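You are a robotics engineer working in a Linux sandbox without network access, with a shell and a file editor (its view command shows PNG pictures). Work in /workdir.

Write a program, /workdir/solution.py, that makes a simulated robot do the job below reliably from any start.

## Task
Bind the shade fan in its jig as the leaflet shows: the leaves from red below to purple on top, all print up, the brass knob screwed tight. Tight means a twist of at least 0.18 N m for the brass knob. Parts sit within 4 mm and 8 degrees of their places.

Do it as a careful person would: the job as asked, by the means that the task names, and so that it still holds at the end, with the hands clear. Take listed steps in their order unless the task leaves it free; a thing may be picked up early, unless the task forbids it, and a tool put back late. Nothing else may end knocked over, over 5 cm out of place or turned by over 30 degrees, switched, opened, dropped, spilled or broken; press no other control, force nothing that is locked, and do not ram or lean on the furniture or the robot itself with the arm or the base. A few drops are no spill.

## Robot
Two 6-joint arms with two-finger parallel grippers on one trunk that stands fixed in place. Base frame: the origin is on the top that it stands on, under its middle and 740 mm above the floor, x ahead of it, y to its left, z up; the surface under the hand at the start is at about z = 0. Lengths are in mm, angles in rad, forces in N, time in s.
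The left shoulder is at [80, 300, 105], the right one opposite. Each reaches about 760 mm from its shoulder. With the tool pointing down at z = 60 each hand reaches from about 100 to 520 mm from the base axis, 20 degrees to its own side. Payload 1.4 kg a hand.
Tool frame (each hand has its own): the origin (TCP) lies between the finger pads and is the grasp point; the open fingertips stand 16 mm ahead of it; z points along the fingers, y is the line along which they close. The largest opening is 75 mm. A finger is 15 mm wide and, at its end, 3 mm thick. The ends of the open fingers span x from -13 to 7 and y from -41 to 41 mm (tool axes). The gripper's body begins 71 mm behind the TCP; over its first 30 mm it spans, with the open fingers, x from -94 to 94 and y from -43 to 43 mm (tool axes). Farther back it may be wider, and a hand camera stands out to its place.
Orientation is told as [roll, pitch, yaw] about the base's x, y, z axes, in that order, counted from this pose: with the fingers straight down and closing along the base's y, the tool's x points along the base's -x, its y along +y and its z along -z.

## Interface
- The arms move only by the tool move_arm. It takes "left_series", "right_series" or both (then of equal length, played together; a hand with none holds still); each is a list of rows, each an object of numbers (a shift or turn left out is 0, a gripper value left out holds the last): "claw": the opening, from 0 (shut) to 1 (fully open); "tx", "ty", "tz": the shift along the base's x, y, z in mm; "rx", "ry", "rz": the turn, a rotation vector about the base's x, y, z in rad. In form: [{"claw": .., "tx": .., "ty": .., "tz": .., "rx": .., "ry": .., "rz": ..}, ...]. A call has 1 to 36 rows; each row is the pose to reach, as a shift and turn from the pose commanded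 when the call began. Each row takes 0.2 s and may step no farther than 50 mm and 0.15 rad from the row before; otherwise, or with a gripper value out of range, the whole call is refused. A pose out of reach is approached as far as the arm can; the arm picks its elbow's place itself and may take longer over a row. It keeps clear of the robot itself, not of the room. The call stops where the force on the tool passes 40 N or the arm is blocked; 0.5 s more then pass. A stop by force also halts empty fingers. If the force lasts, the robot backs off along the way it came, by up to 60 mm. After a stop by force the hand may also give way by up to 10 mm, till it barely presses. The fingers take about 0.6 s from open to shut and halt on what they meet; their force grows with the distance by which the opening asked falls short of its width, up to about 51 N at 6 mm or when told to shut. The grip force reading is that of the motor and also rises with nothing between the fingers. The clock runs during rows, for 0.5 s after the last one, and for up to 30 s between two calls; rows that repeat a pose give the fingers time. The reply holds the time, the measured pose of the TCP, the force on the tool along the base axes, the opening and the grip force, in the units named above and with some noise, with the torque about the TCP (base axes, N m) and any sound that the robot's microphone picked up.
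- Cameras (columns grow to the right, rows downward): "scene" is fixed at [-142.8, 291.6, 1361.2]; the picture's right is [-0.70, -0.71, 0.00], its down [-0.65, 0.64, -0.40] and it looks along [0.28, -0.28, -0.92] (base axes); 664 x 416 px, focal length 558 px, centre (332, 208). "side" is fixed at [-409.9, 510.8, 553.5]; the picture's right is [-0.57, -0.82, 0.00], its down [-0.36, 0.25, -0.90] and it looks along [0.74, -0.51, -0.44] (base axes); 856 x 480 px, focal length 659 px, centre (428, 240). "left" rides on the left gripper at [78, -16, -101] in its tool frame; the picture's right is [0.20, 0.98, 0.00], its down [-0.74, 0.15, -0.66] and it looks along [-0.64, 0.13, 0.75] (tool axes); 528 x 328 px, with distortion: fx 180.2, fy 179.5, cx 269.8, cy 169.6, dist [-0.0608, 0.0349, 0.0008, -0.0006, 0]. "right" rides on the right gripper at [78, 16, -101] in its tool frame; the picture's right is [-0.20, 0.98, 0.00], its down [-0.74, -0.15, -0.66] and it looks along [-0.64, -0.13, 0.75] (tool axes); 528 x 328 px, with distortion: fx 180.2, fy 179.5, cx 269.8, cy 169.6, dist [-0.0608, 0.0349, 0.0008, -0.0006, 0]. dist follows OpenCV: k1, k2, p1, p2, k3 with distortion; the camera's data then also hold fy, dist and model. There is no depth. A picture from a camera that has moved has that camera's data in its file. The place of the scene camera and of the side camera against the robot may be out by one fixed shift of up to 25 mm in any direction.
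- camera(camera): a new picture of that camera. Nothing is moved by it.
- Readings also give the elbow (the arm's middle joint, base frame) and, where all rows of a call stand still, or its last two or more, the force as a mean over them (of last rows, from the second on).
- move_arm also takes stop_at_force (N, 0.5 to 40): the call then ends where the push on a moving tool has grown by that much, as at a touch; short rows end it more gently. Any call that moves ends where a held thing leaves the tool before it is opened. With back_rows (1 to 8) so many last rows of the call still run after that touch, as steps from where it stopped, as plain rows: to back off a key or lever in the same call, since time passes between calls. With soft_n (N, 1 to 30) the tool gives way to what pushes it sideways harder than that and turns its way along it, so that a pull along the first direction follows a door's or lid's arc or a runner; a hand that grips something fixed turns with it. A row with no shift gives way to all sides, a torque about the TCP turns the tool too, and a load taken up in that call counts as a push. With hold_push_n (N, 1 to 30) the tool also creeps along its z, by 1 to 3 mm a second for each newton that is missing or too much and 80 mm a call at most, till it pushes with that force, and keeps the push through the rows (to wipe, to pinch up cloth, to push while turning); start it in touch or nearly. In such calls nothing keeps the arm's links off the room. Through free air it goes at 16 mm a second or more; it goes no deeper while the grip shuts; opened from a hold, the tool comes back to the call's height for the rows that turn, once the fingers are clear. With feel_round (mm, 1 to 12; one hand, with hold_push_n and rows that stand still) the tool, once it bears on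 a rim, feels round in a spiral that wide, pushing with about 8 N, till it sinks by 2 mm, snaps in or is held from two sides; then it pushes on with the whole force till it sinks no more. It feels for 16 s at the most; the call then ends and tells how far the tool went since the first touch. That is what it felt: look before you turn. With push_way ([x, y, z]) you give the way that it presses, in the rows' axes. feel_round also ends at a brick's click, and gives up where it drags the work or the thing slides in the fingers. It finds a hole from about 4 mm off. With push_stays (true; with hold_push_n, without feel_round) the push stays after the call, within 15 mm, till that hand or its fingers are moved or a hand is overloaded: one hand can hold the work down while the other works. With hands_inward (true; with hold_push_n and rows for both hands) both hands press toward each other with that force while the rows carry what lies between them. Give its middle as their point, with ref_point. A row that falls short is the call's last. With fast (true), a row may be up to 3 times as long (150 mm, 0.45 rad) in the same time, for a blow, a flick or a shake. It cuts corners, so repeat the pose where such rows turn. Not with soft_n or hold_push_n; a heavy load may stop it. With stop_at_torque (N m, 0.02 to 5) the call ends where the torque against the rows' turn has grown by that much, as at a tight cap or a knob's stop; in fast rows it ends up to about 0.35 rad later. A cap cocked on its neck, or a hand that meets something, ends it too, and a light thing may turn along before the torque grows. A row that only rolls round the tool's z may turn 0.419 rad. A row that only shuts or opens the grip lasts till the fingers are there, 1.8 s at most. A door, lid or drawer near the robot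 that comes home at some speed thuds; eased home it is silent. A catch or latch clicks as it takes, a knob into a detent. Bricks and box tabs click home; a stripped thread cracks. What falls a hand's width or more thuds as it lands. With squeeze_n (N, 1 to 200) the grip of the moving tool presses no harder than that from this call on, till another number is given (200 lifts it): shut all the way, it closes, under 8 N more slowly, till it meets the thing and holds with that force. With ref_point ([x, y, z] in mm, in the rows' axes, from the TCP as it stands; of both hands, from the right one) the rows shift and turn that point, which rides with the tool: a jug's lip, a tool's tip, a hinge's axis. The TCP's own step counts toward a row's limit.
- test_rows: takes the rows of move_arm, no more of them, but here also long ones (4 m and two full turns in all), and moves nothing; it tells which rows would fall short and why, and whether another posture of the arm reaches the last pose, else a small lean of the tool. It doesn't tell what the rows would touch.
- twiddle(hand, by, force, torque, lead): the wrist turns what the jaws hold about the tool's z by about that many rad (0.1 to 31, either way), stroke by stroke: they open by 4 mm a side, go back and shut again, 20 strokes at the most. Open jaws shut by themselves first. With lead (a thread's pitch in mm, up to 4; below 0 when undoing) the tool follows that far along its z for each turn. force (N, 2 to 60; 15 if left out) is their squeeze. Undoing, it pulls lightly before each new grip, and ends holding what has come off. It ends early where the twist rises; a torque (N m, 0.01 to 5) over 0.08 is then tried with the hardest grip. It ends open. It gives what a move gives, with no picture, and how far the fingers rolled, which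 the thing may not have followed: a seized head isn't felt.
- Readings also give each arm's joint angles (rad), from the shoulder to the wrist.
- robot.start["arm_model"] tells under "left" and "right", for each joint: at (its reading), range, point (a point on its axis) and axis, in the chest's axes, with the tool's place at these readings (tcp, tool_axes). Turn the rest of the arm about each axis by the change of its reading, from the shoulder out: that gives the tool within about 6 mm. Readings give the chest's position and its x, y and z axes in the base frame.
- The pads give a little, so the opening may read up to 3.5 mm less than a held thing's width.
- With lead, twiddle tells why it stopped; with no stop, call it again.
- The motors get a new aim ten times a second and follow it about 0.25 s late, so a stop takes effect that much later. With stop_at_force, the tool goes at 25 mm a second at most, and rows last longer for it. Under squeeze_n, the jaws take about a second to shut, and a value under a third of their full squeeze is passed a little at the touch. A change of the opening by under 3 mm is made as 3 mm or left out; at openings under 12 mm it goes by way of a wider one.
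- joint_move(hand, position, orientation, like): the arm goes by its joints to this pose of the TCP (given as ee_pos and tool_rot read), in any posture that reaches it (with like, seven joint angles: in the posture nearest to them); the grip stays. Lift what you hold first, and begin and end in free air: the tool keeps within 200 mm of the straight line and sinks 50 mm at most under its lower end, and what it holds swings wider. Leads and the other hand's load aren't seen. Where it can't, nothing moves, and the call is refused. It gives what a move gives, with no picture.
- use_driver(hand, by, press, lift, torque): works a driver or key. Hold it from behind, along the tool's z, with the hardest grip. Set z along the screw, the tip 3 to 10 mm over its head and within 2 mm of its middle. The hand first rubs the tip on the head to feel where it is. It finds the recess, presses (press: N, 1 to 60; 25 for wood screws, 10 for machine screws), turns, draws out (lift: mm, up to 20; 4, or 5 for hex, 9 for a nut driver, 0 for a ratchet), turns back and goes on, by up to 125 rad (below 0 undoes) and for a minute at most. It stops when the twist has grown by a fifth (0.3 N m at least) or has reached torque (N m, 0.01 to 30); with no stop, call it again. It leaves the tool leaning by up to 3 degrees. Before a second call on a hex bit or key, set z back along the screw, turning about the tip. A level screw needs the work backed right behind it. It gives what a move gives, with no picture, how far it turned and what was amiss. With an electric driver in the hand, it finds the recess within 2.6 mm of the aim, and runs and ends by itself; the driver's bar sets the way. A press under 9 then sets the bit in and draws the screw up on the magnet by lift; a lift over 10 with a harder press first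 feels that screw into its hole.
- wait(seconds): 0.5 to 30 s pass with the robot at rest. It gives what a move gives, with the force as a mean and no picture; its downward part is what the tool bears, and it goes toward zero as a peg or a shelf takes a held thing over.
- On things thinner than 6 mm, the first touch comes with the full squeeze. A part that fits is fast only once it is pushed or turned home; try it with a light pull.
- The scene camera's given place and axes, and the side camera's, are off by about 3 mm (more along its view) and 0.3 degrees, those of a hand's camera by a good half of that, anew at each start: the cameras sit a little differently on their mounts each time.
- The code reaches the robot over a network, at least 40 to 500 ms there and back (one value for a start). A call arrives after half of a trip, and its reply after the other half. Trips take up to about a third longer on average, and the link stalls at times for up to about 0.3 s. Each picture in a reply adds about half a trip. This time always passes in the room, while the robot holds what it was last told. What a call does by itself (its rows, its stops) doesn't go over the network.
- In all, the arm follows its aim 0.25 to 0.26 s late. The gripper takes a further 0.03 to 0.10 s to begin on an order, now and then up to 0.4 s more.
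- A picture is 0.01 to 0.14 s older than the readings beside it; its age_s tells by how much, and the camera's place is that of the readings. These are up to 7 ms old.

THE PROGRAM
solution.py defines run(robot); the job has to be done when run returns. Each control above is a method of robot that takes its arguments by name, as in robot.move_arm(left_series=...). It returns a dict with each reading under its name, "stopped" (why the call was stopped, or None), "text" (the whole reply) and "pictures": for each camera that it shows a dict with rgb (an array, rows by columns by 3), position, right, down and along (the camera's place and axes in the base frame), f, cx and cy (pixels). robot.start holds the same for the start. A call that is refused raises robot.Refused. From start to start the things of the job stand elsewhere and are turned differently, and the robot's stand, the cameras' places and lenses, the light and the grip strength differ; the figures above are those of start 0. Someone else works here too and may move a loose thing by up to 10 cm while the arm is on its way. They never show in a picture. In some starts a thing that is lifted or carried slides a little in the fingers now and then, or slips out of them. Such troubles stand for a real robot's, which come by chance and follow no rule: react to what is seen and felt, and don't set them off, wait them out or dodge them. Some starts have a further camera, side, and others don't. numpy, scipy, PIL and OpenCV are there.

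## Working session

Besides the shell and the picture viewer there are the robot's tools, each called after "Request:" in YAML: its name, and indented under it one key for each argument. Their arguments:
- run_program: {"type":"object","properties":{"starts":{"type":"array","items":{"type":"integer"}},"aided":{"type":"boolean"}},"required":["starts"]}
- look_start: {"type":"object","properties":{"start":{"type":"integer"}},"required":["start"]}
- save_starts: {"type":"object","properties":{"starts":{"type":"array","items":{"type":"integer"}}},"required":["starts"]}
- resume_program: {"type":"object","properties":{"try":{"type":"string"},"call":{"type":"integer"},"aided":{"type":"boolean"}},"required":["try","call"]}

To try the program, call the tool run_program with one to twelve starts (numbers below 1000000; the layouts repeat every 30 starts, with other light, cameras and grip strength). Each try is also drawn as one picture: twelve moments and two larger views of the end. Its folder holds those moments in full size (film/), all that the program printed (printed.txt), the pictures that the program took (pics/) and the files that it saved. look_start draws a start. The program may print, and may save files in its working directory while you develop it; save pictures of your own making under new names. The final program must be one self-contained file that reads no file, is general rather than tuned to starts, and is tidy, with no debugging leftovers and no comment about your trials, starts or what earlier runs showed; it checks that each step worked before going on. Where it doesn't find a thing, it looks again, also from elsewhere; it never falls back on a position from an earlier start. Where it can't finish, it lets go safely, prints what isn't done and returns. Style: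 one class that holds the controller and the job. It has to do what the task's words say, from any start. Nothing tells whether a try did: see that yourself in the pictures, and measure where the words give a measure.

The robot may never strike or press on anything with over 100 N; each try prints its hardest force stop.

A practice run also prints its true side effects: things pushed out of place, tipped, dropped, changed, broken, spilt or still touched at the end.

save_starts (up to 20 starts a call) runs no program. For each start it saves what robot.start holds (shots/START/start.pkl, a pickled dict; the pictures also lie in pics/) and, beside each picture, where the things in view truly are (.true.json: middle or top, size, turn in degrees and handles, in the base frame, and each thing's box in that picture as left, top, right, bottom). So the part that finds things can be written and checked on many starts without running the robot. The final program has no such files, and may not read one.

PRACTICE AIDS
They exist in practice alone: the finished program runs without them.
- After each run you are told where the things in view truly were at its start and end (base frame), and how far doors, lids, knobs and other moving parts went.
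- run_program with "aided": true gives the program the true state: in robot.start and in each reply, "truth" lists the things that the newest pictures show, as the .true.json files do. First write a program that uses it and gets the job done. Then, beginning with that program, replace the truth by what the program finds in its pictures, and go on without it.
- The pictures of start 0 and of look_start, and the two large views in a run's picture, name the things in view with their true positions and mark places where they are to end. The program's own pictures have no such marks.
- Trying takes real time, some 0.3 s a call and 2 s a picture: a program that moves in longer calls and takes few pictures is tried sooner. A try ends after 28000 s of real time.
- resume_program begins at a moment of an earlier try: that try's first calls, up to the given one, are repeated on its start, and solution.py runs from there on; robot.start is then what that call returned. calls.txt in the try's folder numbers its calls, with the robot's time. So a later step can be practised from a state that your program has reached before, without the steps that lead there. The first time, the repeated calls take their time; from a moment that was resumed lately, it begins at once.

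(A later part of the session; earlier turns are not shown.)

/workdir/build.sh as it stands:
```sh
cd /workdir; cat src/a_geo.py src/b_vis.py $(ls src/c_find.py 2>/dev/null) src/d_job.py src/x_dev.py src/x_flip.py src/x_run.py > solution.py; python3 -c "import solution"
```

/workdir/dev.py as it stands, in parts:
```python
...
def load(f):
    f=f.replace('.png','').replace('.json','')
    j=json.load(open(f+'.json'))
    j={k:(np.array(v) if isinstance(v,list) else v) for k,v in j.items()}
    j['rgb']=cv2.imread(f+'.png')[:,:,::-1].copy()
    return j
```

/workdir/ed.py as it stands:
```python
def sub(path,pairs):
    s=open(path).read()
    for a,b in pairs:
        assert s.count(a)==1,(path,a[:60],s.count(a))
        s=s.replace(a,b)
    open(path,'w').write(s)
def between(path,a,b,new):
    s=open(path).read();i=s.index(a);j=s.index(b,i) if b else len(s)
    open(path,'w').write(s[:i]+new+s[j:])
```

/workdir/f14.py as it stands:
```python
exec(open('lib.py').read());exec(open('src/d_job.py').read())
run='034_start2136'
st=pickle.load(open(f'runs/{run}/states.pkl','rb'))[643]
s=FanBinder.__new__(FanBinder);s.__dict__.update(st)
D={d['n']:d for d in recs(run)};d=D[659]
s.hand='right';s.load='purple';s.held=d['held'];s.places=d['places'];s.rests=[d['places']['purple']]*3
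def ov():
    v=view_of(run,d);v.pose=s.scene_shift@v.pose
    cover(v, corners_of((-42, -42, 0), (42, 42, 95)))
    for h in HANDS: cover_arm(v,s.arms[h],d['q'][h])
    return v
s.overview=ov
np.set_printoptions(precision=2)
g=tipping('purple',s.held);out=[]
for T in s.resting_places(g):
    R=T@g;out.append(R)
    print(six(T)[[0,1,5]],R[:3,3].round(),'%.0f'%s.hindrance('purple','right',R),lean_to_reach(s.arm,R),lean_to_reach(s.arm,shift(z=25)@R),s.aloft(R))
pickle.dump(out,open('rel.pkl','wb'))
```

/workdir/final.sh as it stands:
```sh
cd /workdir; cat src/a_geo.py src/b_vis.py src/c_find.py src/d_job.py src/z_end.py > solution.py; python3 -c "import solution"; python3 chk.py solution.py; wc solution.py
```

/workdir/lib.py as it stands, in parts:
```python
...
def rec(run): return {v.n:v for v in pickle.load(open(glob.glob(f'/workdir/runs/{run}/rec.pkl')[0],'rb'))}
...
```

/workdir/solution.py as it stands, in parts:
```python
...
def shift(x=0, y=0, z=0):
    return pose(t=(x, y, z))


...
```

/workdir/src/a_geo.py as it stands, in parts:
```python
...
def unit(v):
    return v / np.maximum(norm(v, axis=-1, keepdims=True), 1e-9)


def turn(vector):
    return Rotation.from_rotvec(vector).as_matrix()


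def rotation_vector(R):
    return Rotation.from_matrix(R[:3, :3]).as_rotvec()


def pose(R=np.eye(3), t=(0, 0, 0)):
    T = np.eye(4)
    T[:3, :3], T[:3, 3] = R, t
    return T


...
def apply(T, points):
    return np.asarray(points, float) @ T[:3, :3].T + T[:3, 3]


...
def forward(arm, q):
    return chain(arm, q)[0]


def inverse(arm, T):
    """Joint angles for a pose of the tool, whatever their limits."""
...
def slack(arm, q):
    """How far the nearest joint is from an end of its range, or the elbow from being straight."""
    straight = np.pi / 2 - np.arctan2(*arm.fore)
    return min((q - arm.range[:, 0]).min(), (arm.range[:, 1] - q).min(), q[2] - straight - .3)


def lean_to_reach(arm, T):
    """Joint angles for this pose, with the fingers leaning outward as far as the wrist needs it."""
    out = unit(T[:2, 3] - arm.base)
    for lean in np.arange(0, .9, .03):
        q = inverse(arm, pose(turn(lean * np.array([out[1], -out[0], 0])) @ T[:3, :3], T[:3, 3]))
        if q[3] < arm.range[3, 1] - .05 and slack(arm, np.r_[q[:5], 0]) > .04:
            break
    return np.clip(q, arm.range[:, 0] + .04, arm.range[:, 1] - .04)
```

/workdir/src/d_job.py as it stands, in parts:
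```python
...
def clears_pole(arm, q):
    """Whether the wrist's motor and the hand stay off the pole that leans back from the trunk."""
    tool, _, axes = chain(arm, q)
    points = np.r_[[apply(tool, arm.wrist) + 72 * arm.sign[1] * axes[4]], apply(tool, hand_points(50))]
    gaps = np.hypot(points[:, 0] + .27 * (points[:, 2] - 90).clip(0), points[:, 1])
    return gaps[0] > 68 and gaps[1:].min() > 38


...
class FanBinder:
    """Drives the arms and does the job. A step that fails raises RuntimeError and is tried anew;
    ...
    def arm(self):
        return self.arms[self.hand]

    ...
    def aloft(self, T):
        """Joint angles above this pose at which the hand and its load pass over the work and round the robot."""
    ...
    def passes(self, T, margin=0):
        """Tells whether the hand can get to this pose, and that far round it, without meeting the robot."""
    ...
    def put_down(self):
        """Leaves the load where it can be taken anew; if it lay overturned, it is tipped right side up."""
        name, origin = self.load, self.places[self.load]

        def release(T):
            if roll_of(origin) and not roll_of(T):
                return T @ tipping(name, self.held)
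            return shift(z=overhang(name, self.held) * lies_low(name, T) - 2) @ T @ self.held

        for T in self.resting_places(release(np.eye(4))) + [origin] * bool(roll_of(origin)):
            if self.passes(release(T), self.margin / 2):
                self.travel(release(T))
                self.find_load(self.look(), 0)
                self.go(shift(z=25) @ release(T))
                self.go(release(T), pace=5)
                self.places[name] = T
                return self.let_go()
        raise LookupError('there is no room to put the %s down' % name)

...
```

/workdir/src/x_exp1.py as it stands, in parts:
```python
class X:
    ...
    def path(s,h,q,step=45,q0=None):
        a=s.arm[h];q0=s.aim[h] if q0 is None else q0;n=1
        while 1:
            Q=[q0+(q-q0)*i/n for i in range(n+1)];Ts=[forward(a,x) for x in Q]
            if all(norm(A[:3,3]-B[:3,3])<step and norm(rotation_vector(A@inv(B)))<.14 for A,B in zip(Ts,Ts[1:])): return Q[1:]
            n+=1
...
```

```bash
cd /workdir && python3 f14.py 2>&1 | head -14 && python3 - <<'E'
from ed import sub
sub('src/a_geo.py',[("    out = unit(T[:2, 3] - arm.base)\n    for lean","    out = unit(apply(T, arm.wrist)[:2] - arm.base)\n    for lean")])
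E
echo; python3 f14.py 2>&1 | head -14; sed -n '/BEGIN purple/,$p' runs/034_start2136/log.txt | grep -v '   fit' | cut -c1-200 | tail -40
```

```text
[ 200. -220.   90.] [ 198. -207.   94.] 16 [-0.52  0.47  2.56  1.35  0.54  0.29] [-0.52  0.36  2.55  1.47  0.54  0.29] [-0.27 -0.12  2.09  1.5   0.47 -1.53]
[ 200. -200.   90.] [ 198. -187.   94.] 11 [-0.4   0.43  2.6   1.27  0.43  0.38] [-0.4   0.3   2.59  1.4   0.43  0.38] [-0.14 -0.21  2.17  1.5   0.45 -1.77]
[ 200. -200.  105.] [ 195. -188.   94.] 29 [-0.29  0.53  2.43  1.43  0.57  0.27] [-0.14  0.92  2.28  1.5   0.47 -1.29] [-0.14  0.03  2.    1.5   0.47 -1.29]
[ 220. -220.   90.] [ 218. -207.   94.] 18 [-0.46  0.49  2.48  1.37  0.48  0.33] [-0.46  0.39  2.48  1.48  0.48  0.33] [-0.28 -0.05  2.03  1.5   0.43 -1.5 ]
[ 220. -200.   90.] [ 218. -187.   94.] 12 [-0.36  0.44  2.53  1.28  0.38  0.43] [-0.36  0.33  2.52  1.4   0.38  0.43] [-0.15 -0.12  2.09  1.5   0.41 -1.76]
[ 220. -180.   90.] [ 218. -167.   94.] 12 [-0.24  0.37  2.58  1.13  0.28  0.62] [-0.24  0.25  2.56  1.26  0.28  0.62] [-0.02 -0.21  2.17  1.5   0.42 -2.02]
[ 100. -640.  -15.] [ 113. -642.   94.] 19 [-1.93  0.61  1.98  1.05  0.19  1.07] [-1.93  0.55  1.96  1.13  0.19  1.07] [-1.93  0.43  1.87  1.34  0.19  1.07]
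[ 200. -240.   90.] [ 198. -227.   94.] 24 [-0.62  0.51  2.5   1.41  0.63  0.23] [-0.42  0.95  2.35  1.5   0.52 -1.29] [-0.39 -0.03  2.05  1.5   0.49 -1.33]
[ 220. -240.  -45.] [ 230. -248.   94.] 24 [ 1.29  0.52  2.45  1.41  2.6  -0.29] [1.12 0.96 2.29 1.5  2.69 1.36] [1.12 0.   2.   1.5  2.69 1.36]
[ 100. -560. -150.] [  90. -568.   94.] 19 [-0.8   0.6   2.15  1.38  2.83 -0.56] [-0.8   0.52  2.14  1.47  2.83 -0.56] [-0.88  0.26  1.7   1.5   2.86  1.62]
[ 100. -560. -135.] [  92. -570.   94.] 22 [-0.77  0.25  2.54  0.49  2.97 -1.43] [-0.77  0.15  2.51  0.62  2.97 -1.43] [-0.77 -0.03  2.4   0.91  2.97 -1.43]
[ 200. -180.  105.] [ 195. -168.   94.] 18 [-0.19  0.5   2.46  1.37  0.47  0.34] [-0.19  0.4   2.45  1.48  0.47  0.34] [-0.01 -0.02  2.    1.5   0.42 -1.5 ]

[ 200. -220.   90.] [ 198. -207.   94.] 16 [-0.52  0.47  2.56  1.35  0.54  0.29] [-0.52  0.36  2.55  1.47  0.54  0.29] [-0.52 -0.42  2.38  1.5   0.54  0.29]
[ 200. -200.   90.] [ 198. -187.   94.] 11 [-0.4   0.43  2.6   1.27  0.43  0.38] [-0.4   0.3   2.59  1.4   0.43  0.38] [-0.4  -0.28  2.46  1.49  0.43  0.38]
[ 200. -200.  105.] [ 195. -188.   94.] 29 [-0.29  0.53  2.43  1.43  0.57  0.27] [-0.29  0.31  2.43  1.48  0.57  0.27] [-0.29 -0.3   2.29  1.5   0.57  0.27]
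[ 220. -220.   90.] [ 218. -207.   94.] 18 [-0.46  0.49  2.48  1.37  0.48  0.33] [-0.46  0.39  2.48  1.48  0.48  0.33] [-0.46 -0.26  2.35  1.48  0.48  0.33]
[ 220. -200.   90.] [ 218. -187.   94.] 12 [-0.36  0.44  2.53  1.28  0.38  0.43] [-0.36  0.33  2.52  1.4   0.38  0.43] [-0.36 -0.14  2.4   1.48  0.38  0.43]
[ 220. -180.   90.] [ 218. -167.   94.] 12 [-0.24  0.37  2.58  1.13  0.28  0.62] [-0.24  0.25  2.56  1.26  0.28  0.62] [-0.24 -0.05  2.46  1.48  0.28  0.62]
[ 100. -640.  -15.] [ 113. -642.   94.] 19 [-1.93  0.61  1.98  1.05  0.19  1.07] [-1.93  0.55  1.96  1.13  0.19  1.07] [-1.93  0.43  1.87  1.34  0.19  1.07]
[ 200. -240.   90.] [ 198. -227.   94.] 24 [-0.62  0.51  2.5   1.41  0.63  0.23] [-0.62  0.24  2.5   1.48  0.63  0.23] [-0.62 -0.39  2.32  1.5   0.63  0.23]
[ 220. -240.  -45.] [ 230. -248.   94.] 24 [ 1.29  0.52  2.45  1.41  2.6  -0.29] [ 1.29  0.34  2.45  1.48  2.6  -0.29] [ 1.29 -0.31  2.31  1.49  2.6  -0.29]
[ 100. -560. -150.] [  90. -568.   94.] 19 [-0.8   0.6   2.15  1.38  2.83 -0.56] [-0.8   0.52  2.14  1.47  2.83 -0.56] [-0.8   0.24  2.07  1.49  2.83 -0.56]
[ 100. -560. -135.] [  92. -570.   94.] 22 [-0.77  0.25  2.54  0.49  2.97 -1.43] [-0.77  0.15  2.51  0.62  2.97 -1.43] [-0.77 -0.03  2.4   0.91  2.97 -1.43]
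[ 200. -180.  105.] [ 195. -168.   94.] 18 [-0.19  0.5   2.46  1.37  0.47  0.34] [-0.19  0.4   2.45  1.48  0.47  0.34] [-0.19 -0.2   2.33  1.48  0.47  0.34]
1204 1338    short right row 1, 2, 3 (row 1: joint 4 at its end (1 is at the shoulder); short by 65.0 mm and 0.314 rad; another posture of the arm reaches the last pose)
1205 1338    short right row 1, 2, 3 (row 1: joint 4 at its end (1 is at the shoulder); short by 69.0 mm and 0.314 rad; another posture of the arm reaches the last pose)
1206 1338    short right row 1, 2, 3 (row 1: joint 4 at its end (1 is at the shoulder); short by 67.0 mm and 0.314 rad; another posture of the arm reaches the last pose)
1207 1338    short right row 1, 2, 3 (row 1: joint 4 at its end (1 is at the shoulder); short by 68.0 mm and 0.367 rad; another posture of the arm reaches the last pose)
1208 1338    short right row 1, 2, 3 (row 1: joint 4 at its end (1 is at the shoulder); short by 63.0 mm and 0.471 rad; another posture of the arm reaches the last pose)
1209 1338    short right row 1, 2, 3 (row 1: joint 4 at its end (1 is at the shoulder); short by 63.0 mm and 0.506 rad; another posture of the arm reaches the last pose)
1210 1338    short right row 1, 2, 3 (row 1: joint 4 at its end (1 is at the shoulder); short by 61.0 mm and 0.489 rad; another posture of the arm reaches the last pose)
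1211 1338    short right row 1, 2, 3 (row 1: joint 4 at its end (1 is at the shoulder); short by 64.0 mm and 0.367 rad; another posture of the arm reaches the last pose)
1212 1338    short right row 1, 2, 3 (row 1: joint 4 at its end (1 is at the shoulder); short by 74.0 mm and 0.279 rad; another posture of the arm reaches the last pose)
1213 1338    short right row 1, 2, 3 (row 1: joint 4 at its end (1 is at the shoulder); short by 83.0 mm and 0.279 rad; another posture of the arm reaches the last pose)
1214 1338    short right row 1, 2, 3 (row 1: joint 4 at its end (1 is at the shoulder); short by 35.0 mm and 0.0 rad; another posture of the arm reaches the last pose)
1215 1338 TEXT move_arm ['right hand out of reach, approached as far as the arm can: row 1 (row 1: joint 4 at its end (1 is at the shoulder); short by 20.0 mm and 0.122 rad)']
1215 1348 TROUBLE recover RuntimeError('the arm stopped: out of reach')
1217 1349    short right row 1, 2, 3 (row 1: joint 4 at its end (1 is at the shoulder); short by 57.0 mm and 0.367 rad; another posture of the arm reaches the last pose)
1218 1349    short right row 1, 2, 3 (row 1: joint 4 at its end (1 is at the shoulder); short by 59.0 mm and 0.367 rad; another posture of the arm reaches the last pose)
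1219 1349    short right row 1, 2, 3 (row 1: joint 4 at its end (1 is at the shoulder); short by 56.0 mm and 0.401 rad; another posture of the arm reaches the last pose)
1220 1349    short right row 1, 2, 3 (row 1: joint 4 at its end (1 is at the shoulder); short by 55.0 mm and 0.401 rad; another posture of the arm reaches the last pose)
1221 1349    short right row 1, 2, 3 (row 1: joint 4 at its end (1 is at the shoulder); short by 56.0 mm and 0.401 rad; another posture of the arm reaches the last pose)
1222 1349    short right row 1, 2, 3 (row 1: joint 4 at its end (1 is at the shoulder); short by 57.0 mm and 0.367 rad; another posture of the arm reaches the last pose)
1223 1349    short right row 1, 2, 3 (row 1: joint 4 at its end (1 is at the shoulder); short by 60.0 mm and 0.349 rad; another posture of the arm reaches the last pose)
1224 1349    short right row 1, 2, 3 (row 1: joint 4 at its end (1 is at the shoulder); short by 61.0 mm and 0.332 rad; another posture of the arm reaches the last pose)
1225 1349    short right row 1, 2, 3 (row 1: joint 4 at its end (1 is at the shoulder); short by 61.0 mm and 0.349 rad; another posture of the arm reaches the last pose)
1226 1349    short right row 1, 2, 3 (row 1: joint 4 at its end (1 is at the shoulder); short by 62.0 mm and 0.367 rad; another posture of the arm reaches the last pose)
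1227 1349    short right row 1, 2, 3 (row 1: joint 4 at its end (1 is at the shoulder); short by 58.0 mm and 0.419 rad; another posture of the arm reaches the last pose)
1228 1349    short right row 1, 2, 3 (row 1: joint 4 at its end (1 is at the shoulder); short by 56.0 mm and 0.436 rad; another posture of the arm reaches the last pose)
1229 1349    short right row 1, 2, 3 (row 1: joint 4 at its end (1 is at the shoulder); short by 56.0 mm and 0.419 rad; another posture of the arm reaches the last pose)
1230 1349    short right row 1, 2, 3 (row 1: joint 4 at its end (1 is at the shoulder); short by 59.0 mm and 0.367 rad; another posture of the arm reaches the last pose)
1231 1349    short right row 1, 2, 3 (row 1: joint 4 at its end (1 is at the shoulder); short by 65.0 mm and 0.314 rad; another posture of the arm reaches the last pose)
1232 1349    short right row 1, 2, 3 (row 1: joint 4 at its end (1 is at the shoulder); short by 69.0 mm and 0.314 rad; another posture of the arm reaches the last pose)
1233 1349    short right row 1, 2, 3 (row 1: joint 4 at its end (1 is at the shoulder); short by 67.0 mm and 0.314 rad; another posture of the arm reaches the last pose)
1234 1349    short right row 1, 2, 3 (row 1: joint 4 at its end (1 is at the shoulder); short by 68.0 mm and 0.367 rad; another posture of the arm reaches the last pose)
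1235 1349    short right row 1, 2, 3 (row 1: joint 4 at its end (1 is at the shoulder); short by 64.0 mm and 0.471 rad; another posture of the arm reaches the last pose)
1236 1349    short right row 1, 2, 3 (row 1: joint 4 at its end (1 is at the shoulder); short by 63.0 mm and 0.506 rad; another posture of the arm reaches the last pose)
1237 1349    short right row 1, 2, 3 (row 1: joint 4 at its end (1 is at the shoulder); short by 62.0 mm and 0.489 rad; another posture of the arm reaches the last pose)
1238 1349    short right row 1, 2, 3 (row 1: joint 4 at its end (1 is at the shoulder); short by 65.0 mm and 0.367 rad; another posture of the arm reaches the last pose)
1239 1349    short right row 1, 2, 3 (row 1: joint 4 at its end (1 is at the shoulder); short by 74.0 mm and 0.279 rad; another posture of the arm reaches the last pose)
1240 1349    short right row 1, 2, 3 (row 1: joint 4 at its end (1 is at the shoulder); short by 83.0 mm and 0.279 rad; another posture of the arm reaches the last pose)
1241 1349    short right row 1, 2, 3 (row 1: joint 4 at its end (1 is at the shoulder); short by 34.0 mm and 0.0 rad; another posture of the arm reaches the last pose)
1242 1349 TEXT move_arm ['right hand out of reach, approached as far as the arm can: row 1 (row 1: joint 4 at its end (1 is at the shoulder); short by 21.0 mm and 0.122 rad)']
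1242 1359 TROUBLE recover RuntimeError('the arm stopped: out of reach')
```

```bash
cd /workdir && python3 - <<'E'
from ed import sub
sub('src/d_job.py',[("            if self.passes(release(T), self.margin / 2):\n","            if self.passes(release(T), self.margin / 2) and self.passes(shift(z=25) @ release(T)):\n")])
E
cat chk.py | head -40; sh final.sh; awk 'length>120' solution.py | wc -l; grep -n -i -E 'debug|trial|start [0-9]|run [0-9]|pickle|open\(' solution.py; rm -rf old/src035; cp -r src old/src035; cp solution.py old/final035.py; diff <(cat old/final029.py) solution.py | grep -c '^[<>]'
```

```text
import ast,sys,re,builtins
src=open(sys.argv[1]).read()
for i,l in enumerate(src.split('\n'),1):
    if len(l)>120: print('LONG',i,len(l),l.strip()[:60])
    if l.rstrip()!=l: print('TRAIL',i)
t=ast.parse(src)
defs=set()
for n in ast.walk(t):
    if isinstance(n,(ast.FunctionDef,ast.ClassDef)): defs.add(n.name)
for n in t.body:
    if isinstance(n,ast.Assign):
        for x in ast.walk(n.targets[0]):
            if isinstance(x,ast.Name): defs.add(x.id)
for d in sorted(defs):
    if len(re.findall(r'\b%s\b'%d,src))<2: print('UNUSED',d)
glob={n.name for n in t.body if isinstance(n,(ast.FunctionDef,ast.ClassDef))}|{x.id for n in t.body if isinstance(n,ast.Assign) for x in ast.walk(n.targets[0]) if isinstance(x,ast.Name)}|{a.asname or a.name for n in t.body if isinstance(n,(ast.Import,ast.ImportFrom)) for a in n.names}|set(dir(builtins))
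fs=[n for n in t.body if isinstance(n,ast.FunctionDef)]+[m for n in t.body if isinstance(n,ast.ClassDef) for m in n.body if isinstance(m,ast.FunctionDef)]
for f in fs:
    st={x.id for x in ast.walk(f) if isinstance(x,ast.Name) and isinstance(x.ctx,ast.Store)}|{a.arg for x in ast.walk(f) if isinstance(x,ast.arguments) for a in x.args+x.kwonlyargs+[y for y in(x.vararg,x.kwarg) if y]}|{x.name for x in ast.walk(f) if isinstance(x,(ast.FunctionDef,ast.ExceptHandler)) and x is not f and x.name}
    ld={x.id for x in ast.walk(f) if isinstance(x,ast.Name) and isinstance(x.ctx,ast.Load)}
    for u in st-ld-{'_','self'}: print('unused local',f.name,u)
    for u in ld-st-glob: print('UNDEFINED',f.name,u)
    for u in st&(glob-set(dir(builtins))): print('shadows',f.name,u)
attrs={x.attr for x in ast.walk(t) if isinstance(x,ast.Attribute) and isinstance(x.value,ast.Name) and x.value.id=='self' and isinstance(x.ctx,ast.Load)}
sets={x.attr for x in ast.walk(t) if isinstance(x,ast.Attribute) and isinstance(x.value,ast.Name) and x.value.id=='self' and isinstance(x.ctx,ast.Store)}
print('attr never read',sets-attrs,'attr never set',attrs-sets-defs)
print('no docstring:',[f.name for f in fs if not ast.get_docstring(f) and f.end_lineno-f.lineno>6])
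UNUSED __init__
attr never read set() attr never set set()
no docstring: ['__init__']
 1699 11391 85177 solution.py
0
265
```

```bash
cd /workdir && cat > f16.py <<'E'
exec(open('lib.py').read());exec(open('src/d_job.py').read())
new=lean_to_reach
def old(arm, T):
    out = unit(T[:2, 3] - arm.base)
    for lean in np.arange(0, .9, .03):
        q = inverse(arm, pose(turn(lean * np.array([out[1], -out[0], 0])) @ T[:3, :3], T[:3, 3]))
        if q[3] < arm.range[3, 1] - .05 and slack(arm, np.r_[q[:5], 0]) > .04:
            break
    return np.clip(q, arm.range[:, 0] + .04, arm.range[:, 1] - .04)
rows=[]
for r in sorted(glob.glob('runs/028_*')+glob.glob('runs/034_*')):
    if not os.path.exists(r+'/states.pkl'): continue
    st=list(pickle.load(open(r+'/states.pkl','rb')).values())[0]
    s=FanBinder.__new__(FanBinder);s.__dict__.update(st)
    for d in pickle.load(open(r+'/rec.pkl','rb'))[::3]:
        if d['hand']=='scene': continue
        s.hand,s.load,s.held=d['hand'],d['load'],d['held']
        o=[]
        for f in (old,new):
            lean_to_reach=f;q=s.aloft(d['tool']);U=forward(s.arm,q)
            o.append((q,U))
        (a,A),(b,B)=o
        rows.append((abs(a-b).max(),norm((A-B)[:3,3]),norm(rotation_vector(A@inv(d['tool']))),norm(rotation_vector(B@inv(d['tool']))),norm((A-d['tool'])[:2,3]),norm((B-d['tool'])[:2,3]),clears_pole(s.arm,a),clears_pole(s.arm,b)))
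rows=np.array(rows,float);np.set_printoptions(precision=3)
print(len(rows));print(np.percentile(rows,[50,90,99,100],axis=0));print(rows[:,6:].mean(0), (rows[:,6]>rows[:,7]).sum(),(rows[:,6]<rows[:,7]).sum())
E
timeout 500 python3 f16.py
```

```text
1712
[[ 0.     0.     0.     0.     0.056  0.056  1.     1.   ]
 [ 0.     0.     0.     0.     0.098  0.097  1.     1.   ]
 [ 0.007  0.     0.09   0.09   0.174  0.174  1.     1.   ]
 [ 1.295 85.666  1.722  0.21  82.491  1.98   1.     1.   ]]
[1. 1.] 0 0
```

Request:
run_program:
  starts: [3000,3002,3004,3005,3007,3008,3010,3013,3015,3016,3018,3021]

```text
start 3000: the program ran to its end; ended at 1027 s after 633 calls; force stops 0; side effects: none; picture: runs/035_start3000/film.png
truly, at the start (base frame, mm): binding jig middle [237.0, -124.0, 32.0], turned 168.0 degrees; back cover middle [452.0, -86.0, 36.0], turned -94.0 degrees; red shade leaf middle [352.0, 118.0, 16.0], turned -93.0 degrees; orange shade leaf middle [362.0, -383.0, 16.0], turned -110.0 degrees; yellow shade leaf middle [223.0, -331.0, 16.0], turned -109.0 degrees; green shade leaf middle [278.0, 121.0, 16.0], turned -91.0 degrees; teal shade leaf middle [130.0, 126.0, 16.0], turned -90.0 degrees; blue shade leaf middle [293.0, -357.0, 16.0], turned -114.0 degrees; purple shade leaf middle [431.0, -409.0, 16.0], turned -112.0 degrees; front cover middle [204.0, 123.0, 16.0], turned -94.0 degrees; brass knob middle [328.0, 0.0, 7.0], turned -60.0 degrees; leaf rest middle [327.0, -370.0, 7.0], turned -111.0 degrees; tape cuttings box middle [575.0, 335.0, 35.0], turned -90.0 degrees; cover rest middle [452.0, -86.0, 7.0], turned -94.0 degrees; leaf rest middle [241.0, 122.0, 7.0], turned -92.0 degrees; leaflet middle [612.0,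 -141.0, 133.0], turned -91.0 degrees
truly, at the end (base frame, mm): binding jig middle [237.0, -124.0, 32.0], turned 168.0 degrees; back cover middle [236.0, -124.0, 44.0], turned 167.0 degrees; red shade leaf middle [236.0, -124.0, 28.0], turned 167.0 degrees; orange shade leaf middle [236.0, -124.0, 32.0], turned 168.0 degrees; yellow shade leaf middle [235.0, -124.0, 36.0], turned 167.0 degrees; green shade leaf middle [236.0, -124.0, 40.0], turned 167.0 degrees; teal shade leaf middle [236.0, -124.0, 44.0], turned 167.0 degrees; blue shade leaf middle [236.0, -124.0, 48.0], turned 167.0 degrees; purple shade leaf middle [236.0, -124.0, 52.0], turned 167.0 degrees; front cover middle [236.0, -124.0, 56.0], turned 167.0 degrees; brass knob middle [298.0, -138.0, 64.0], turned 70.0 degrees; leaf rest middle [327.0, -370.0, 7.0], turned -111.0 degrees

start 3002: the program ran to its end; ended at 1389 s after 986 calls; force stops 0; side effects: none; picture: runs/035_start3002/film.png
truly, at the start (base frame, mm): binding jig middle [305.0, -220.0, 32.0], turned -90.0 degrees; back cover middle [475.0, -215.0, 29.0], turned -93.0 degrees; red shade leaf middle [432.0, 29.0, 16.0], turned -90.0 degrees; orange shade leaf middle [302.0, -488.0, 16.0], turned -73.0 degrees; yellow shade leaf middle [159.0, -530.0, 16.0], turned -72.0 degrees; green shade leaf middle [358.0, 28.0, 16.0], turned -88.0 degrees; teal shade leaf middle [210.0, 26.0, 16.0], turned -87.0 degrees; blue shade leaf middle [231.0, -509.0, 16.0], turned -77.0 degrees; purple shade leaf middle [373.0, -468.0, 16.0], turned -75.0 degrees; front cover middle [284.0, 27.0, 16.0], turned -91.0 degrees; brass knob middle [31.0, -157.0, 7.0], turned 154.0 degrees; leaf rest middle [266.0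, -499.0, 7.0], turned -74.0 degrees; tape cuttings box middle [575.0, 235.0, 35.0], turned -90.0 degrees; leaf rest middle [321.0, 27.0, 7.0], turned -89.0 degrees
truly, at the end (base frame, mm): binding jig middle [305.0, -220.0, 32.0], turned -90.0 degrees; back cover middle [305.0, -220.0, 44.0], turned -91.0 degrees; red shade leaf middle [305.0, -220.0, 28.0], turned -91.0 degrees; orange shade leaf middle [305.0, -221.0, 32.0], turned -91.0 degrees; yellow shade leaf middle [305.0, -220.0, 36.0], turned -90.0 degrees; green shade leaf middle [305.0, -220.0, 40.0], turned -90.0 degrees; teal shade leaf middle [305.0, -221.0, 44.0], turned -90.0 degrees; blue shade leaf middle [305.0, -221.0, 48.0], turned -91.0 degrees; purple shade leaf middle [305.0, -221.0, 52.0], turned -90.0 degrees; front cover middle [305.0, -221.0, 56.0], turned -91.0 degrees; brass knob middle [306.0, -156.0, 64.0], turned -88.0 degrees; leaf rest middle [266.0, -499.0, 7.0], turned -74.0 degrees

start 3004: the program ran to its end; ended at 1158 s after 731 calls; force stops 0; side effects: none; picture: runs/035_start3004/film.png
truly, at the start (base frame, mm): binding jig middle [305.0, -120.0, 32.0], turned -90.0 degrees; back cover middle [451.0, -87.0, 35.0], turned -100.0 degrees; red shade leaf middle [387.0, 124.0, 16.0], turned -81.0 degrees; orange shade leaf middle [363.0, -391.0, 16.0], turned -104.0 degrees; yellow shade leaf middle [220.0, -352.0, 16.0], turned -103.0 degrees; green shade leaf middle [314.0, 111.0, 16.0], turned -79.0 degrees; teal shade leaf middle [168.0, 86.0, 16.0], turned -78.0 degrees; blue shade leaf middle [292.0, -372.0, 16.0], turned -108.0 degrees; purple shade leaf middle [435.0, -411.0, 16.0], turned -106.0 degrees; front cover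 middle [241.0, 99.0, 16.0], turned -82.0 degrees; brass knob middle [101.0, -86.0, 7.0], turned -74.0 degrees; leaf rest middle [327.0, -381.0, 7.0], turned -105.0 degrees; tape cuttings box middle [575.0, 335.0, 35.0], turned -90.0 degrees; cover rest middle [418.0, -84.0, 7.0], turned -82.0 degrees; leaf rest middle [278.0, 105.0, 7.0], turned -80.0 degrees; leaflet middle [608.0, -112.0, 133.0], turned -88.0 degrees
truly, at the end (base frame, mm): binding jig middle [305.0, -120.0, 32.0], turned -90.0 degrees; back cover middle [305.0, -119.0, 44.0], turned -91.0 degrees; red shade leaf middle [305.0, -119.0, 28.0], turned -90.0 degrees; orange shade leaf middle [305.0, -119.0, 32.0], turned -91.0 degrees; yellow shade leaf middle [306.0, -120.0, 36.0], turned -91.0 degrees; green shade leaf middle [305.0, -119.0, 40.0], turned -91.0 degrees; teal shade leaf middle [305.0, -120.0, 44.0], turned -90.0 degrees; blue shade leaf middle [306.0, -120.0, 48.0], turned -91.0 degrees; purple shade leaf middle [306.0, -120.0, 52.0], turned -91.0 degrees; front cover middle [305.0, -119.0, 56.0], turned -91.0 degrees; brass knob middle [306.0, -55.0, 64.0], turned -17.0 degrees; leaf rest middle [327.0, -381.0, 7.0], turned -105.0 degrees

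start 3005: the program ran to its end; ended at 958 s after 611 calls; force stops 0; side effects: none; picture: runs/035_start3005/film.png
truly, at the start (base frame, mm): binding jig middle [305.0, -170.0, 32.0], turned -90.0 degrees; back cover middle [182.0, -127.0, 22.0], turned 53.0 degrees; red shade leaf middle [362.0, 50.0, 16.0], turned -97.0 degrees; orange shade leaf middle [336.0, -439.0, 16.0], turned -90.0 degrees; yellow shade leaf middle [188.0, -437.0, 16.0], turned -89.0 degrees; green shade leaf middle [288.0, 58.0, 16.0], turned -95.0 degrees; teal shade leaf middle [141.0, 73.0, 16.0], turned -94.0 degrees; blue shade leaf middle [262.0, -438.0, 16.0], turned -94.0 degrees; purple shade leaf middle [410.0, -440.0, 16.0], turned -92.0 degrees; front cover middle [215.0, 65.0, 16.0], turned -98.0 degrees; brass knob middle [153.0, -82.0, 7.0], turned 6.0 degrees; tape cuttings box middle [575.0, 285.0, 35.0], turned -90.0 degrees; leaf rest middle [299.0, -438.0, 7.0], turned -91.0 degrees; leaf rest middle [251.0, 62.0, 7.0], turned -96.0 degrees; teal t-shirt middle [429.0, -900.0, 2.0], its own corners (two of the hem, then the upper outer ends) [[660.0, -1067.0, 2.0], [660.0, -734.0, 2.0], [314.0, -648.0, 3.0], [314.0, -1152.0, 3.0]], the middle of its top edge [226.0, -900.0, 2.0], 100% lying open; dye lot cards box middle [615.0, -515.0, 30.0], turned -90.0 degrees
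truly, at the end (base frame, mm): binding jig middle [305.0, -170.0, 32.0], turned -90.0 degrees; back cover middle [305.0, -170.0, 44.0], turned -91.0 degrees; red shade leaf middle [305.0, -170.0, 28.0], turned -90.0 degrees; orange shade leaf middle [305.0, -171.0, 32.0], turned -90.0 degrees; yellow shade leaf middle [305.0, -171.0, 36.0], turned -90.0 degrees; green shade leaf middle [305.0, -171.0, 40.0], turned -90.0 degrees; teal shade leaf middle [305.0, -171.0, 44.0], turned -90.0 degrees; blue shade leaf middle [305.0, -171.0, 48.0], turned -90.0 degrees; purple shade leaf middle [306.0, -171.0, 52.0], turned -90.0 degrees; front cover middle [305.0, -171.0, 56.0], turned -90.0 degrees; brass knob middle [305.0, -106.0, 64.0], turned -9.0 degrees; leaf rest middle [299.0, -438.0, 7.0], turned -91.0 degrees

start 3007: the program ran to its end; ended at 1574 s after 983 calls; force stops 0; side effects: none; picture: runs/035_start3007/film.png
truly, at the start (base frame, mm): binding jig middle [255.0, -170.0, 32.0], turned -90.0 degrees; back cover middle [350.0, -130.0, 30.0], turned 86.0 degrees; red shade leaf middle [354.0, 146.0, 16.0], turned -75.0 degrees; orange shade leaf middle [293.0, -444.0, 16.0], turned -80.0 degrees; yellow shade leaf middle [147.0, -466.0, 16.0], turned -79.0 degrees; green shade leaf middle [283.0, 125.0, 16.0], turned -73.0 degrees; teal shade leaf middle [141.0, 83.0, 16.0], turned -72.0 degrees; blue shade leaf middle [220.0, -455.0, 16.0], turned -84.0 degrees; purple shade leaf middle [367.0, -433.0, 16.0], turned -82.0 degrees; front cover middle [212.0, 104.0, 16.0], turned -76.0 degrees; brass knob middle [141.0, -196.0, 7.0], turned 91.0 degrees; tape cuttings box middle [525.0, 285.0, 35.0], turned -90.0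 degrees; cover rest middle [386.0, -187.0, 7.0], turned -95.0 degrees; leaflet middle [547.0, -137.0, 133.0], turned -90.0 degrees; leaf rest middle [257.0, -449.0, 7.0], turned -81.0 degrees; leaf rest middle [247.0, 115.0, 7.0], turned -74.0 degrees
truly, at the end (base frame, mm): binding jig middle [255.0, -170.0, 32.0], turned -90.0 degrees; back cover middle [254.0, -171.0, 44.0], turned -90.0 degrees; red shade leaf middle [255.0, -171.0, 28.0], turned -91.0 degrees; orange shade leaf middle [255.0, -171.0, 32.0], turned -91.0 degrees; yellow shade leaf middle [254.0, -171.0, 36.0], turned -90.0 degrees; green shade leaf middle [255.0, -170.0, 40.0], turned -90.0 degrees; teal shade leaf middle [255.0, -171.0, 44.0], turned -90.0 degrees; blue shade leaf middle [255.0, -171.0, 48.0], turned -90.0 degrees; purple shade leaf middle [255.0, -171.0, 52.0], turned -90.0 degrees; front cover middle [255.0, -170.0, 56.0], turned -90.0 degrees; brass knob middle [255.0, -107.0, 64.0], turned -168.0 degrees; leaf rest middle [257.0, -449.0, 7.0], turned -82.0 degrees

start 3008: the program ran to its end; ended at 866 s after 588 calls; force stops 0; side effects: none; picture: runs/035_start3008/film.png
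truly, at the start (base frame, mm): binding jig middle [305.0, -220.0, 32.0], turned -90.0 degrees; back cover middle [415.0, -291.0, 36.0], turned 66.0 degrees; red shade leaf middle [409.0, -15.0, 16.0], turned -103.0 degrees; orange shade leaf middle [320.0, -490.0, 16.0], turned -86.0 degrees; yellow shade leaf middle [172.0, -498.0, 16.0], turned -85.0 degrees; green shade leaf middle [337.0, 0.0, 16.0], turned -101.0 degrees; teal shade leaf middle [192.0, 30.0, 16.0], turned -100.0 degrees; blue shade leaf middle [246.0, -494.0, 16.0], turned -90.0 degrees; purple shade leaf middle [394.0, -486.0, 16.0], turned -88.0 degrees; front cover middle [264.0, 15.0, 16.0], turned -104.0 degrees; brass knob middle [454.0, -133.0, 7.0], turned -100.0 degrees; cover rest middle [406.0, -231.0, 7.0], turned -92.0 degrees; tape cuttings box middle [575.0, 235.0, 35.0], turned -90.0 degrees; leaflet middle [606.0, -238.0, 133.0], turned -89.0 degrees; leaf rest middle [283.0, -492.0, 7.0], turned -87.0 degrees; leaf rest middle [301.0, 8.0, 7.0], turned -102.0 degrees
truly, at the end (base frame, mm): binding jig middle [305.0, -220.0, 32.0], turned -90.0 degrees; back cover middle [305.0, -220.0, 44.0], turned -91.0 degrees; red shade leaf middle [305.0, -221.0, 28.0], turned -90.0 degrees; orange shade leaf middle [306.0, -221.0, 32.0], turned -90.0 degrees; yellow shade leaf middle [306.0, -220.0, 36.0], turned -91.0 degrees; green shade leaf middle [305.0, -219.0, 40.0], turned -91.0 degrees; teal shade leaf middle [305.0, -220.0, 44.0], turned -90.0 degrees; blue shade leaf middle [305.0, -220.0, 48.0], turned -90.0 degrees; purple shade leaf middle [305.0, -221.0, 52.0], turned -90.0 degrees; front cover middle [305.0, -219.0, 56.0], turned -90.0 degrees; brass knob middle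 [306.0, -156.0, 64.0], turned -126.0 degrees; leaf rest middle [283.0, -492.0, 7.0], turned -87.0 degrees

start 3010: the program ran to its end; ended at 1441 s after 959 calls; force stops 0; side effects: none; picture: runs/035_start3010/film.png
truly, at the start (base frame, mm): binding jig middle [248.0, -133.0, 32.0], turned -80.0 degrees; back cover middle [378.0, -131.0, 30.0], turned 76.0 degrees; red shade leaf middle [384.0, 94.0, 16.0], turned -109.0 degrees; orange shade leaf middle [387.0, -384.0, 16.0], turned -69.0 degrees; yellow shade leaf middle [247.0, -434.0, 16.0], turned -68.0 degrees; green shade leaf middle [313.0, 116.0, 16.0], turned -107.0 degrees; teal shade leaf middle [172.0, 161.0, 16.0], turned -106.0 degrees; blue shade leaf middle [317.0, -409.0, 16.0], turned -73.0 degrees; purple shade leaf middle [456.0, -359.0, 16.0], turned -71.0 degrees; front cover middle [243.0, 138.0, 16.0], turned -110.0 degrees; brass knob middle [100.0, -133.0, 7.0], turned -164.0 degrees; leaf rest middle [352.0, -396.0, 7.0], turned -70.0 degrees; tape cuttings box middle [575.0, 335.0, 35.0], turned -90.0 degrees; cover rest middle [429.0, -118.0, 7.0], turned -108.0 degrees; leaf rest middle [278.0, 127.0, 7.0], turned -108.0 degrees; dye lot cards box middle [615.0, -465.0, 30.0], turned -90.0 degrees
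truly, at the end (base frame, mm): binding jig middle [248.0, -133.0, 32.0], turned -81.0 degrees; back cover middle [247.0, -133.0, 44.0], turned -81.0 degrees; red shade leaf middle [248.0, -133.0, 28.0], turned -81.0 degrees; orange shade leaf middle [248.0, -133.0, 32.0], turned -81.0 degrees; yellow shade leaf middle [248.0, -133.0, 36.0], turned -81.0 degrees; green shade leaf middle [248.0, -132.0, 40.0], turned -81.0 degrees; teal shade leaf middle [248.0, -133.0, 44.0], turned -81.0 degrees; blue shade leaf middle [248.0, -133.0, 48.0], turned -80.0 degrees; purple shade leaf middle [248.0, -133.0, 52.0], turned -80.0 degrees; front cover middle [248.0, -133.0, 56.0], turned -81.0 degrees; brass knob middle [237.0, -70.0, 64.0], turned -168.0 degrees; leaf rest middle [352.0, -396.0, 7.0], turned -70.0 degrees

start 3013: the program ran to its end; ended at 1162 s after 715 calls; force stops 0; side effects: none; picture: runs/035_start3013/film.png
truly, at the start (base frame, mm): binding jig middle [255.0, 295.0, 32.0], turned 172.0 degrees; back cover middle [454.0, 350.0, 29.0], turned -81.0 degrees; red shade leaf middle [348.0, 483.0, 16.0], turned -83.0 degrees; orange shade leaf middle [381.0, 21.0, 16.0], turned -91.0 degrees; yellow shade leaf middle [234.0, 27.0, 16.0], turned -90.0 degrees; green shade leaf middle [275.0, 473.0, 16.0], turned -81.0 degrees; teal shade leaf middle [128.0, 453.0, 16.0], turned -80.0 degrees; blue shade leaf middle [308.0, 24.0, 16.0], turned -95.0 degrees; purple shade leaf middle [455.0, 18.0, 16.0], turned -93.0 degrees; front cover middle [202.0, 463.0, 16.0], turned -84.0 degrees; brass knob middle [96.0, 136.0, 7.0], turned -103.0 degrees; leaf rest middle [238.0, 468.0, 7.0], turned -82.0 degrees; teal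 t-shirt middle [429.0, -450.0, 2.0], its own corners (two of the hem, then the upper outer ends) [[660.0, -617.0, 2.0], [660.0, -284.0, 2.0], [314.0, -198.0, 3.0], [314.0, -702.0, 3.0]], the middle of its top edge [226.0, -450.0, 2.0], 100% lying open; dye lot cards box middle [615.0, -65.0, 30.0], turned -90.0 degrees; leaf rest middle [344.0, 23.0, 7.0], turned -92.0 degrees; tape cuttings box middle [575.0, 735.0, 35.0], turned -90.0 degrees
truly, at the end (base frame, mm): binding jig middle [255.0, 295.0, 32.0], turned 172.0 degrees; back cover middle [254.0, 295.0, 44.0], turned 172.0 degrees; red shade leaf middle [254.0, 295.0, 28.0], turned 172.0 degrees; orange shade leaf middle [254.0, 295.0, 32.0], turned 172.0 degrees; yellow shade leaf middle [254.0, 295.0, 36.0], turned 171.0 degrees; green shade leaf middle [254.0, 295.0, 40.0], turned 171.0 degrees; teal shade leaf middle [253.0, 295.0, 44.0], turned 172.0 degrees; blue shade leaf middle [253.0, 295.0, 48.0], turned 172.0 degrees; purple shade leaf middle [254.0, 296.0, 52.0], turned 172.0 degrees; front cover middle [253.0, 295.0, 56.0], turned 172.0 degrees; brass knob middle [318.0, 286.0, 64.0], turned 155.0 degrees; leaf rest middle [238.0, 468.0, 7.0], turned -82.0 degrees; teal t-shirt middle [429.0, -450.0, 2.0], its own corners (two of the hem, then the upper outer ends) [[660.0, -617.0, 2.0], [660.0, -284.0, 2.0], [314.0, -198.0, 3.0], [314.0, -702.0, 3.0]], the middle of its top edge [226.0, -450.0, 2.0], 100% lying open

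start 3015: the program ran to its end; ended at 1423 s after 852 calls; force stops 0; side effects: none; picture: runs/035_start3015/film.png
truly, at the start (base frame, mm): binding jig middle [233.0, 377.0, 32.0], turned -4.0 degrees; back cover middle [448.0, 468.0, 30.0], turned 98.0 degrees; red shade leaf middle [397.0, 657.0, 16.0], turned -86.0 degrees; orange shade leaf middle [314.0, 202.0, 16.0], turned -99.0 degrees; yellow shade leaf middle [168.0, 229.0, 16.0], turned -98.0 degrees; green shade leaf middle [323.0, 651.0, 16.0], turned -84.0 degrees; teal shade leaf middle [176.0, 637.0, 16.0], turned -83.0 degrees; blue shade leaf middle [241.0, 216.0, 16.0], turned -103.0 degrees; purple shade leaf middle [386.0, 189.0, 16.0], turned -101.0 degrees; front cover middle [249.0, 644.0, 16.0], turned -87.0 degrees; brass knob middle [205.0, 498.0, 7.0], turned -115.0 degrees; teal t-shirt middle [429.0, -350.0, 2.0], its own corners (two of the hem, then the upper outer ends) [[660.0, -517.0, 2.0], [660.0, -184.0, 2.0], [314.0, -98.0, 3.0], [314.0, -602.0, 3.0]], the middle of its top edge [226.0, -350.0, 2.0], 100% lying open; leaf rest middle [286.0, 647.0, 7.0], turned -85.0 degrees; cover rest middle [403.0, 401.0, 7.0], turned -94.0 degrees; dye lot cards box middle [615.0, 35.0, 30.0], turned -90.0 degrees; leaf rest middle [277.0, 209.0, 7.0], turned -100.0 degrees
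truly, at the end (base frame, mm): binding jig middle [233.0, 377.0, 32.0], turned -4.0 degrees; back cover middle [233.0, 377.0, 44.0], turned -4.0 degrees; red shade leaf middle [233.0, 377.0, 28.0], turned -4.0 degrees; orange shade leaf middle [233.0, 377.0, 32.0], turned -4.0 degrees; yellow shade leaf middle [232.0, 377.0, 36.0], turned -4.0 degrees; green shade leaf middle [232.0, 377.0, 40.0], turned -4.0 degrees; teal shade leaf middle [232.0, 377.0, 44.0], turned -4.0 degrees; blue shade leaf middle [232.0, 377.0, 48.0], turned -4.0 degrees; purple shade leaf middle [232.0, 377.0, 52.0], turned -4.0 degrees; front cover middle [232.0, 377.0, 56.0], turned -4.0 degrees; brass knob middle [169.0, 382.0, 64.0], turned 178.0 degrees; leaf rest middle [286.0, 647.0, 7.0], turned -85.0 degrees; cover rest middle [403.0, 401.0, 7.0], turned -94.0 degrees; leaf rest middle [277.0, 209.0, 7.0], turned -100.0 degrees

start 3016: the program ran to its end; ended at 1219 s after 742 calls; force stops 0; side effects: none; picture: runs/035_start3016/film.png
truly, at the start (base frame, mm): binding jig middle [281.0, -131.0, 32.0], turned 100.0 degrees; back cover middle [428.0, -113.0, 36.0], turned -104.0 degrees; red shade leaf middle [351.0, 102.0, 16.0], turned -95.0 degrees; orange shade leaf middle [320.0, -375.0, 16.0], turned -62.0 degrees; yellow shade leaf middle [188.0, -442.0, 16.0], turned -61.0 degrees; green shade leaf middle [277.0, 106.0, 16.0], turned -93.0 degrees; teal shade leaf middle [129.0, 116.0, 16.0], turned -92.0 degrees; blue shade leaf middle [254.0, -408.0, 16.0], turned -66.0 degrees; purple shade leaf middle [386.0, -341.0, 16.0], turned -64.0 degrees; front cover middle [203.0, 111.0, 16.0], turned -96.0 degrees; brass knob middle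 [141.0, -145.0, 7.0], turned -164.0 degrees; leaf rest middle [287.0, -391.0, 7.0], turned -63.0 degrees; tape cuttings box middle [575.0, 335.0, 35.0], turned -90.0 degrees; cover rest middle [428.0, -113.0, 7.0], turned -104.0 degrees; leaf rest middle [240.0, 109.0, 7.0], turned -94.0 degrees; leaflet middle [597.0, -79.0, 133.0], turned -89.0 degrees
truly, at the end (base frame, mm): binding jig middle [281.0, -131.0, 32.0], turned 100.0 degrees; back cover middle [281.0, -130.0, 44.0], turned 99.0 degrees; red shade leaf middle [281.0, -130.0, 28.0], turned 99.0 degrees; orange shade leaf middle [280.0, -130.0, 32.0], turned 99.0 degrees; yellow shade leaf middle [281.0, -130.0, 36.0], turned 99.0 degrees; green shade leaf middle [281.0, -131.0, 40.0], turned 99.0 degrees; teal shade leaf middle [281.0, -130.0, 44.0], turned 99.0 degrees; blue shade leaf middle [281.0, -131.0, 48.0], turned 99.0 degrees; purple shade leaf middle [281.0, -131.0, 52.0], turned 99.0 degrees; front cover middle [281.0, -131.0, 56.0], turned 99.0 degrees; brass knob middle [291.0, -193.0, 64.0], turned -95.0 degrees; leaf rest middle [287.0, -391.0, 7.0], turned -63.0 degrees

start 3018: the program ran to its end; ended at 1085 s after 763 calls; force stops 0; side effects: none; picture: runs/035_start3018/film.png
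truly, at the start (base frame, mm): binding jig middle [305.0, -120.0, 32.0], turned -90.0 degrees; back cover middle [446.0, -50.0, 34.0], turned 67.0 degrees; red shade leaf middle [407.0, 130.0, 16.0], turned -99.0 degrees; orange shade leaf middle [364.0, -387.0, 16.0], turned -88.0 degrees; yellow shade leaf middle [216.0, -390.0, 16.0], turned -87.0 degrees; green shade leaf middle [334.0, 141.0, 16.0], turned -97.0 degrees; teal shade leaf middle [188.0, 163.0, 16.0], turned -96.0 degrees; blue shade leaf middle [290.0, -389.0, 16.0], turned -92.0 degrees; purple shade leaf middle [438.0, -385.0, 16.0], turned -90.0 degrees; front cover middle [261.0, 152.0, 16.0], turned -100.0 degrees; brass knob middle [119.0, -224.0, 7.0], turned -79.0 degrees; leaf rest middle [327.0, -388.0, 7.0], turned -89.0 degrees; tape cuttings box middle [575.0, 335.0, 35.0], turned -90.0 degrees; leaf rest middle [297.0, 146.0, 7.0], turned -98.0 degrees; cover rest middle [407.0, -73.0, 7.0], turned -88.0 degrees; leaflet middle [609.0, -120.0, 133.0], turned -90.0 degrees
truly, at the end (base frame, mm): binding jig middle [305.0, -120.0, 32.0], turned -90.0 degrees; back cover middle [305.0, -119.0, 44.0], turned -91.0 degrees; red shade leaf middle [306.0, -119.0, 28.0], turned -91.0 degrees; orange shade leaf middle [305.0, -119.0, 32.0], turned -91.0 degrees; yellow shade leaf middle [305.0, -120.0, 36.0], turned -91.0 degrees; green shade leaf middle [306.0, -120.0, 40.0], turned -91.0 degrees; teal shade leaf middle [305.0, -119.0, 44.0], turned -91.0 degrees; blue shade leaf middle [305.0, -120.0, 48.0], turned -91.0 degrees; purple shade leaf middle [305.0, -120.0, 52.0], turned -91.0 degrees; front cover middle [306.0, -119.0, 56.0], turned -91.0 degrees; brass knob middle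 [306.0, -55.0, 64.0], turned -6.0 degrees; leaf rest middle [327.0, -388.0, 7.0], turned -89.0 degrees

start 3021: the program ran to its end; ended at 1428 s after 936 calls; force stops 0; side effects: none; picture: runs/035_start3021/film.png
truly, at the start (base frame, mm): binding jig middle [252.0, 283.0, 32.0], turned -53.0 degrees; back cover middle [469.0, 295.0, 22.0], turned -84.0 degrees; red shade leaf middle [430.0, 516.0, 16.0], turned -95.0 degrees; orange shade leaf middle [351.0, 26.0, 16.0], turned -100.0 degrees; yellow shade leaf middle [206.0, 54.0, 16.0], turned -99.0 degrees; green shade leaf middle [356.0, 521.0, 16.0], turned -93.0 degrees; teal shade leaf middle [208.0, 532.0, 16.0], turned -92.0 degrees; blue shade leaf middle [278.0, 40.0, 16.0], turned -104.0 degrees; purple shade leaf middle [424.0, 13.0, 16.0], turned -102.0 degrees; front cover middle [282.0, 527.0, 16.0], turned -96.0 degrees; brass knob middle [102.0, 172.0, 7.0], turned -112.0 degrees; teal t-shirt middle [429.0, -450.0, 2.0], its own corners (two of the hem, then the upper outer ends) [[660.0, -617.0, 2.0], [660.0, -284.0, 2.0], [314.0, -198.0, 3.0], [314.0, -702.0, 3.0]], the middle of its top edge [226.0, -450.0, 2.0], 100% lying open; leaf rest middle [319.0, 524.0, 7.0], turned -94.0 degrees; dye lot cards box middle [615.0, -65.0, 30.0], turned -90.0 degrees; leaf rest middle [315.0, 33.0, 7.0], turned -101.0 degrees; tape cuttings box middle [575.0, 735.0, 35.0], turned -90.0 degrees
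truly, at the end (base frame, mm): binding jig middle [252.0, 283.0, 32.0], turned -53.0 degrees; back cover middle [252.0, 284.0, 44.0], turned -54.0 degrees; red shade leaf middle [252.0, 283.0, 28.0], turned -53.0 degrees; orange shade leaf middle [252.0, 283.0, 32.0], turned -53.0 degrees; yellow shade leaf middle [252.0, 284.0, 36.0], turned -53.0 degrees; green shade leaf middle [252.0, 284.0, 40.0], turned -53.0 degrees; teal shade leaf middle [252.0, 284.0, 44.0], turned -53.0 degrees; blue shade leaf middle [252.0, 284.0, 48.0], turned -53.0 degrees; purple shade leaf middle [252.0, 284.0, 52.0], turned -53.0 degrees; front cover middle [251.0, 284.0, 56.0], turned -53.0 degrees; brass knob middle [214.0, 335.0, 64.0], turned -177.0 degrees; leaf rest middle [319.0, 524.0, 7.0], turned -94.0 degrees
```

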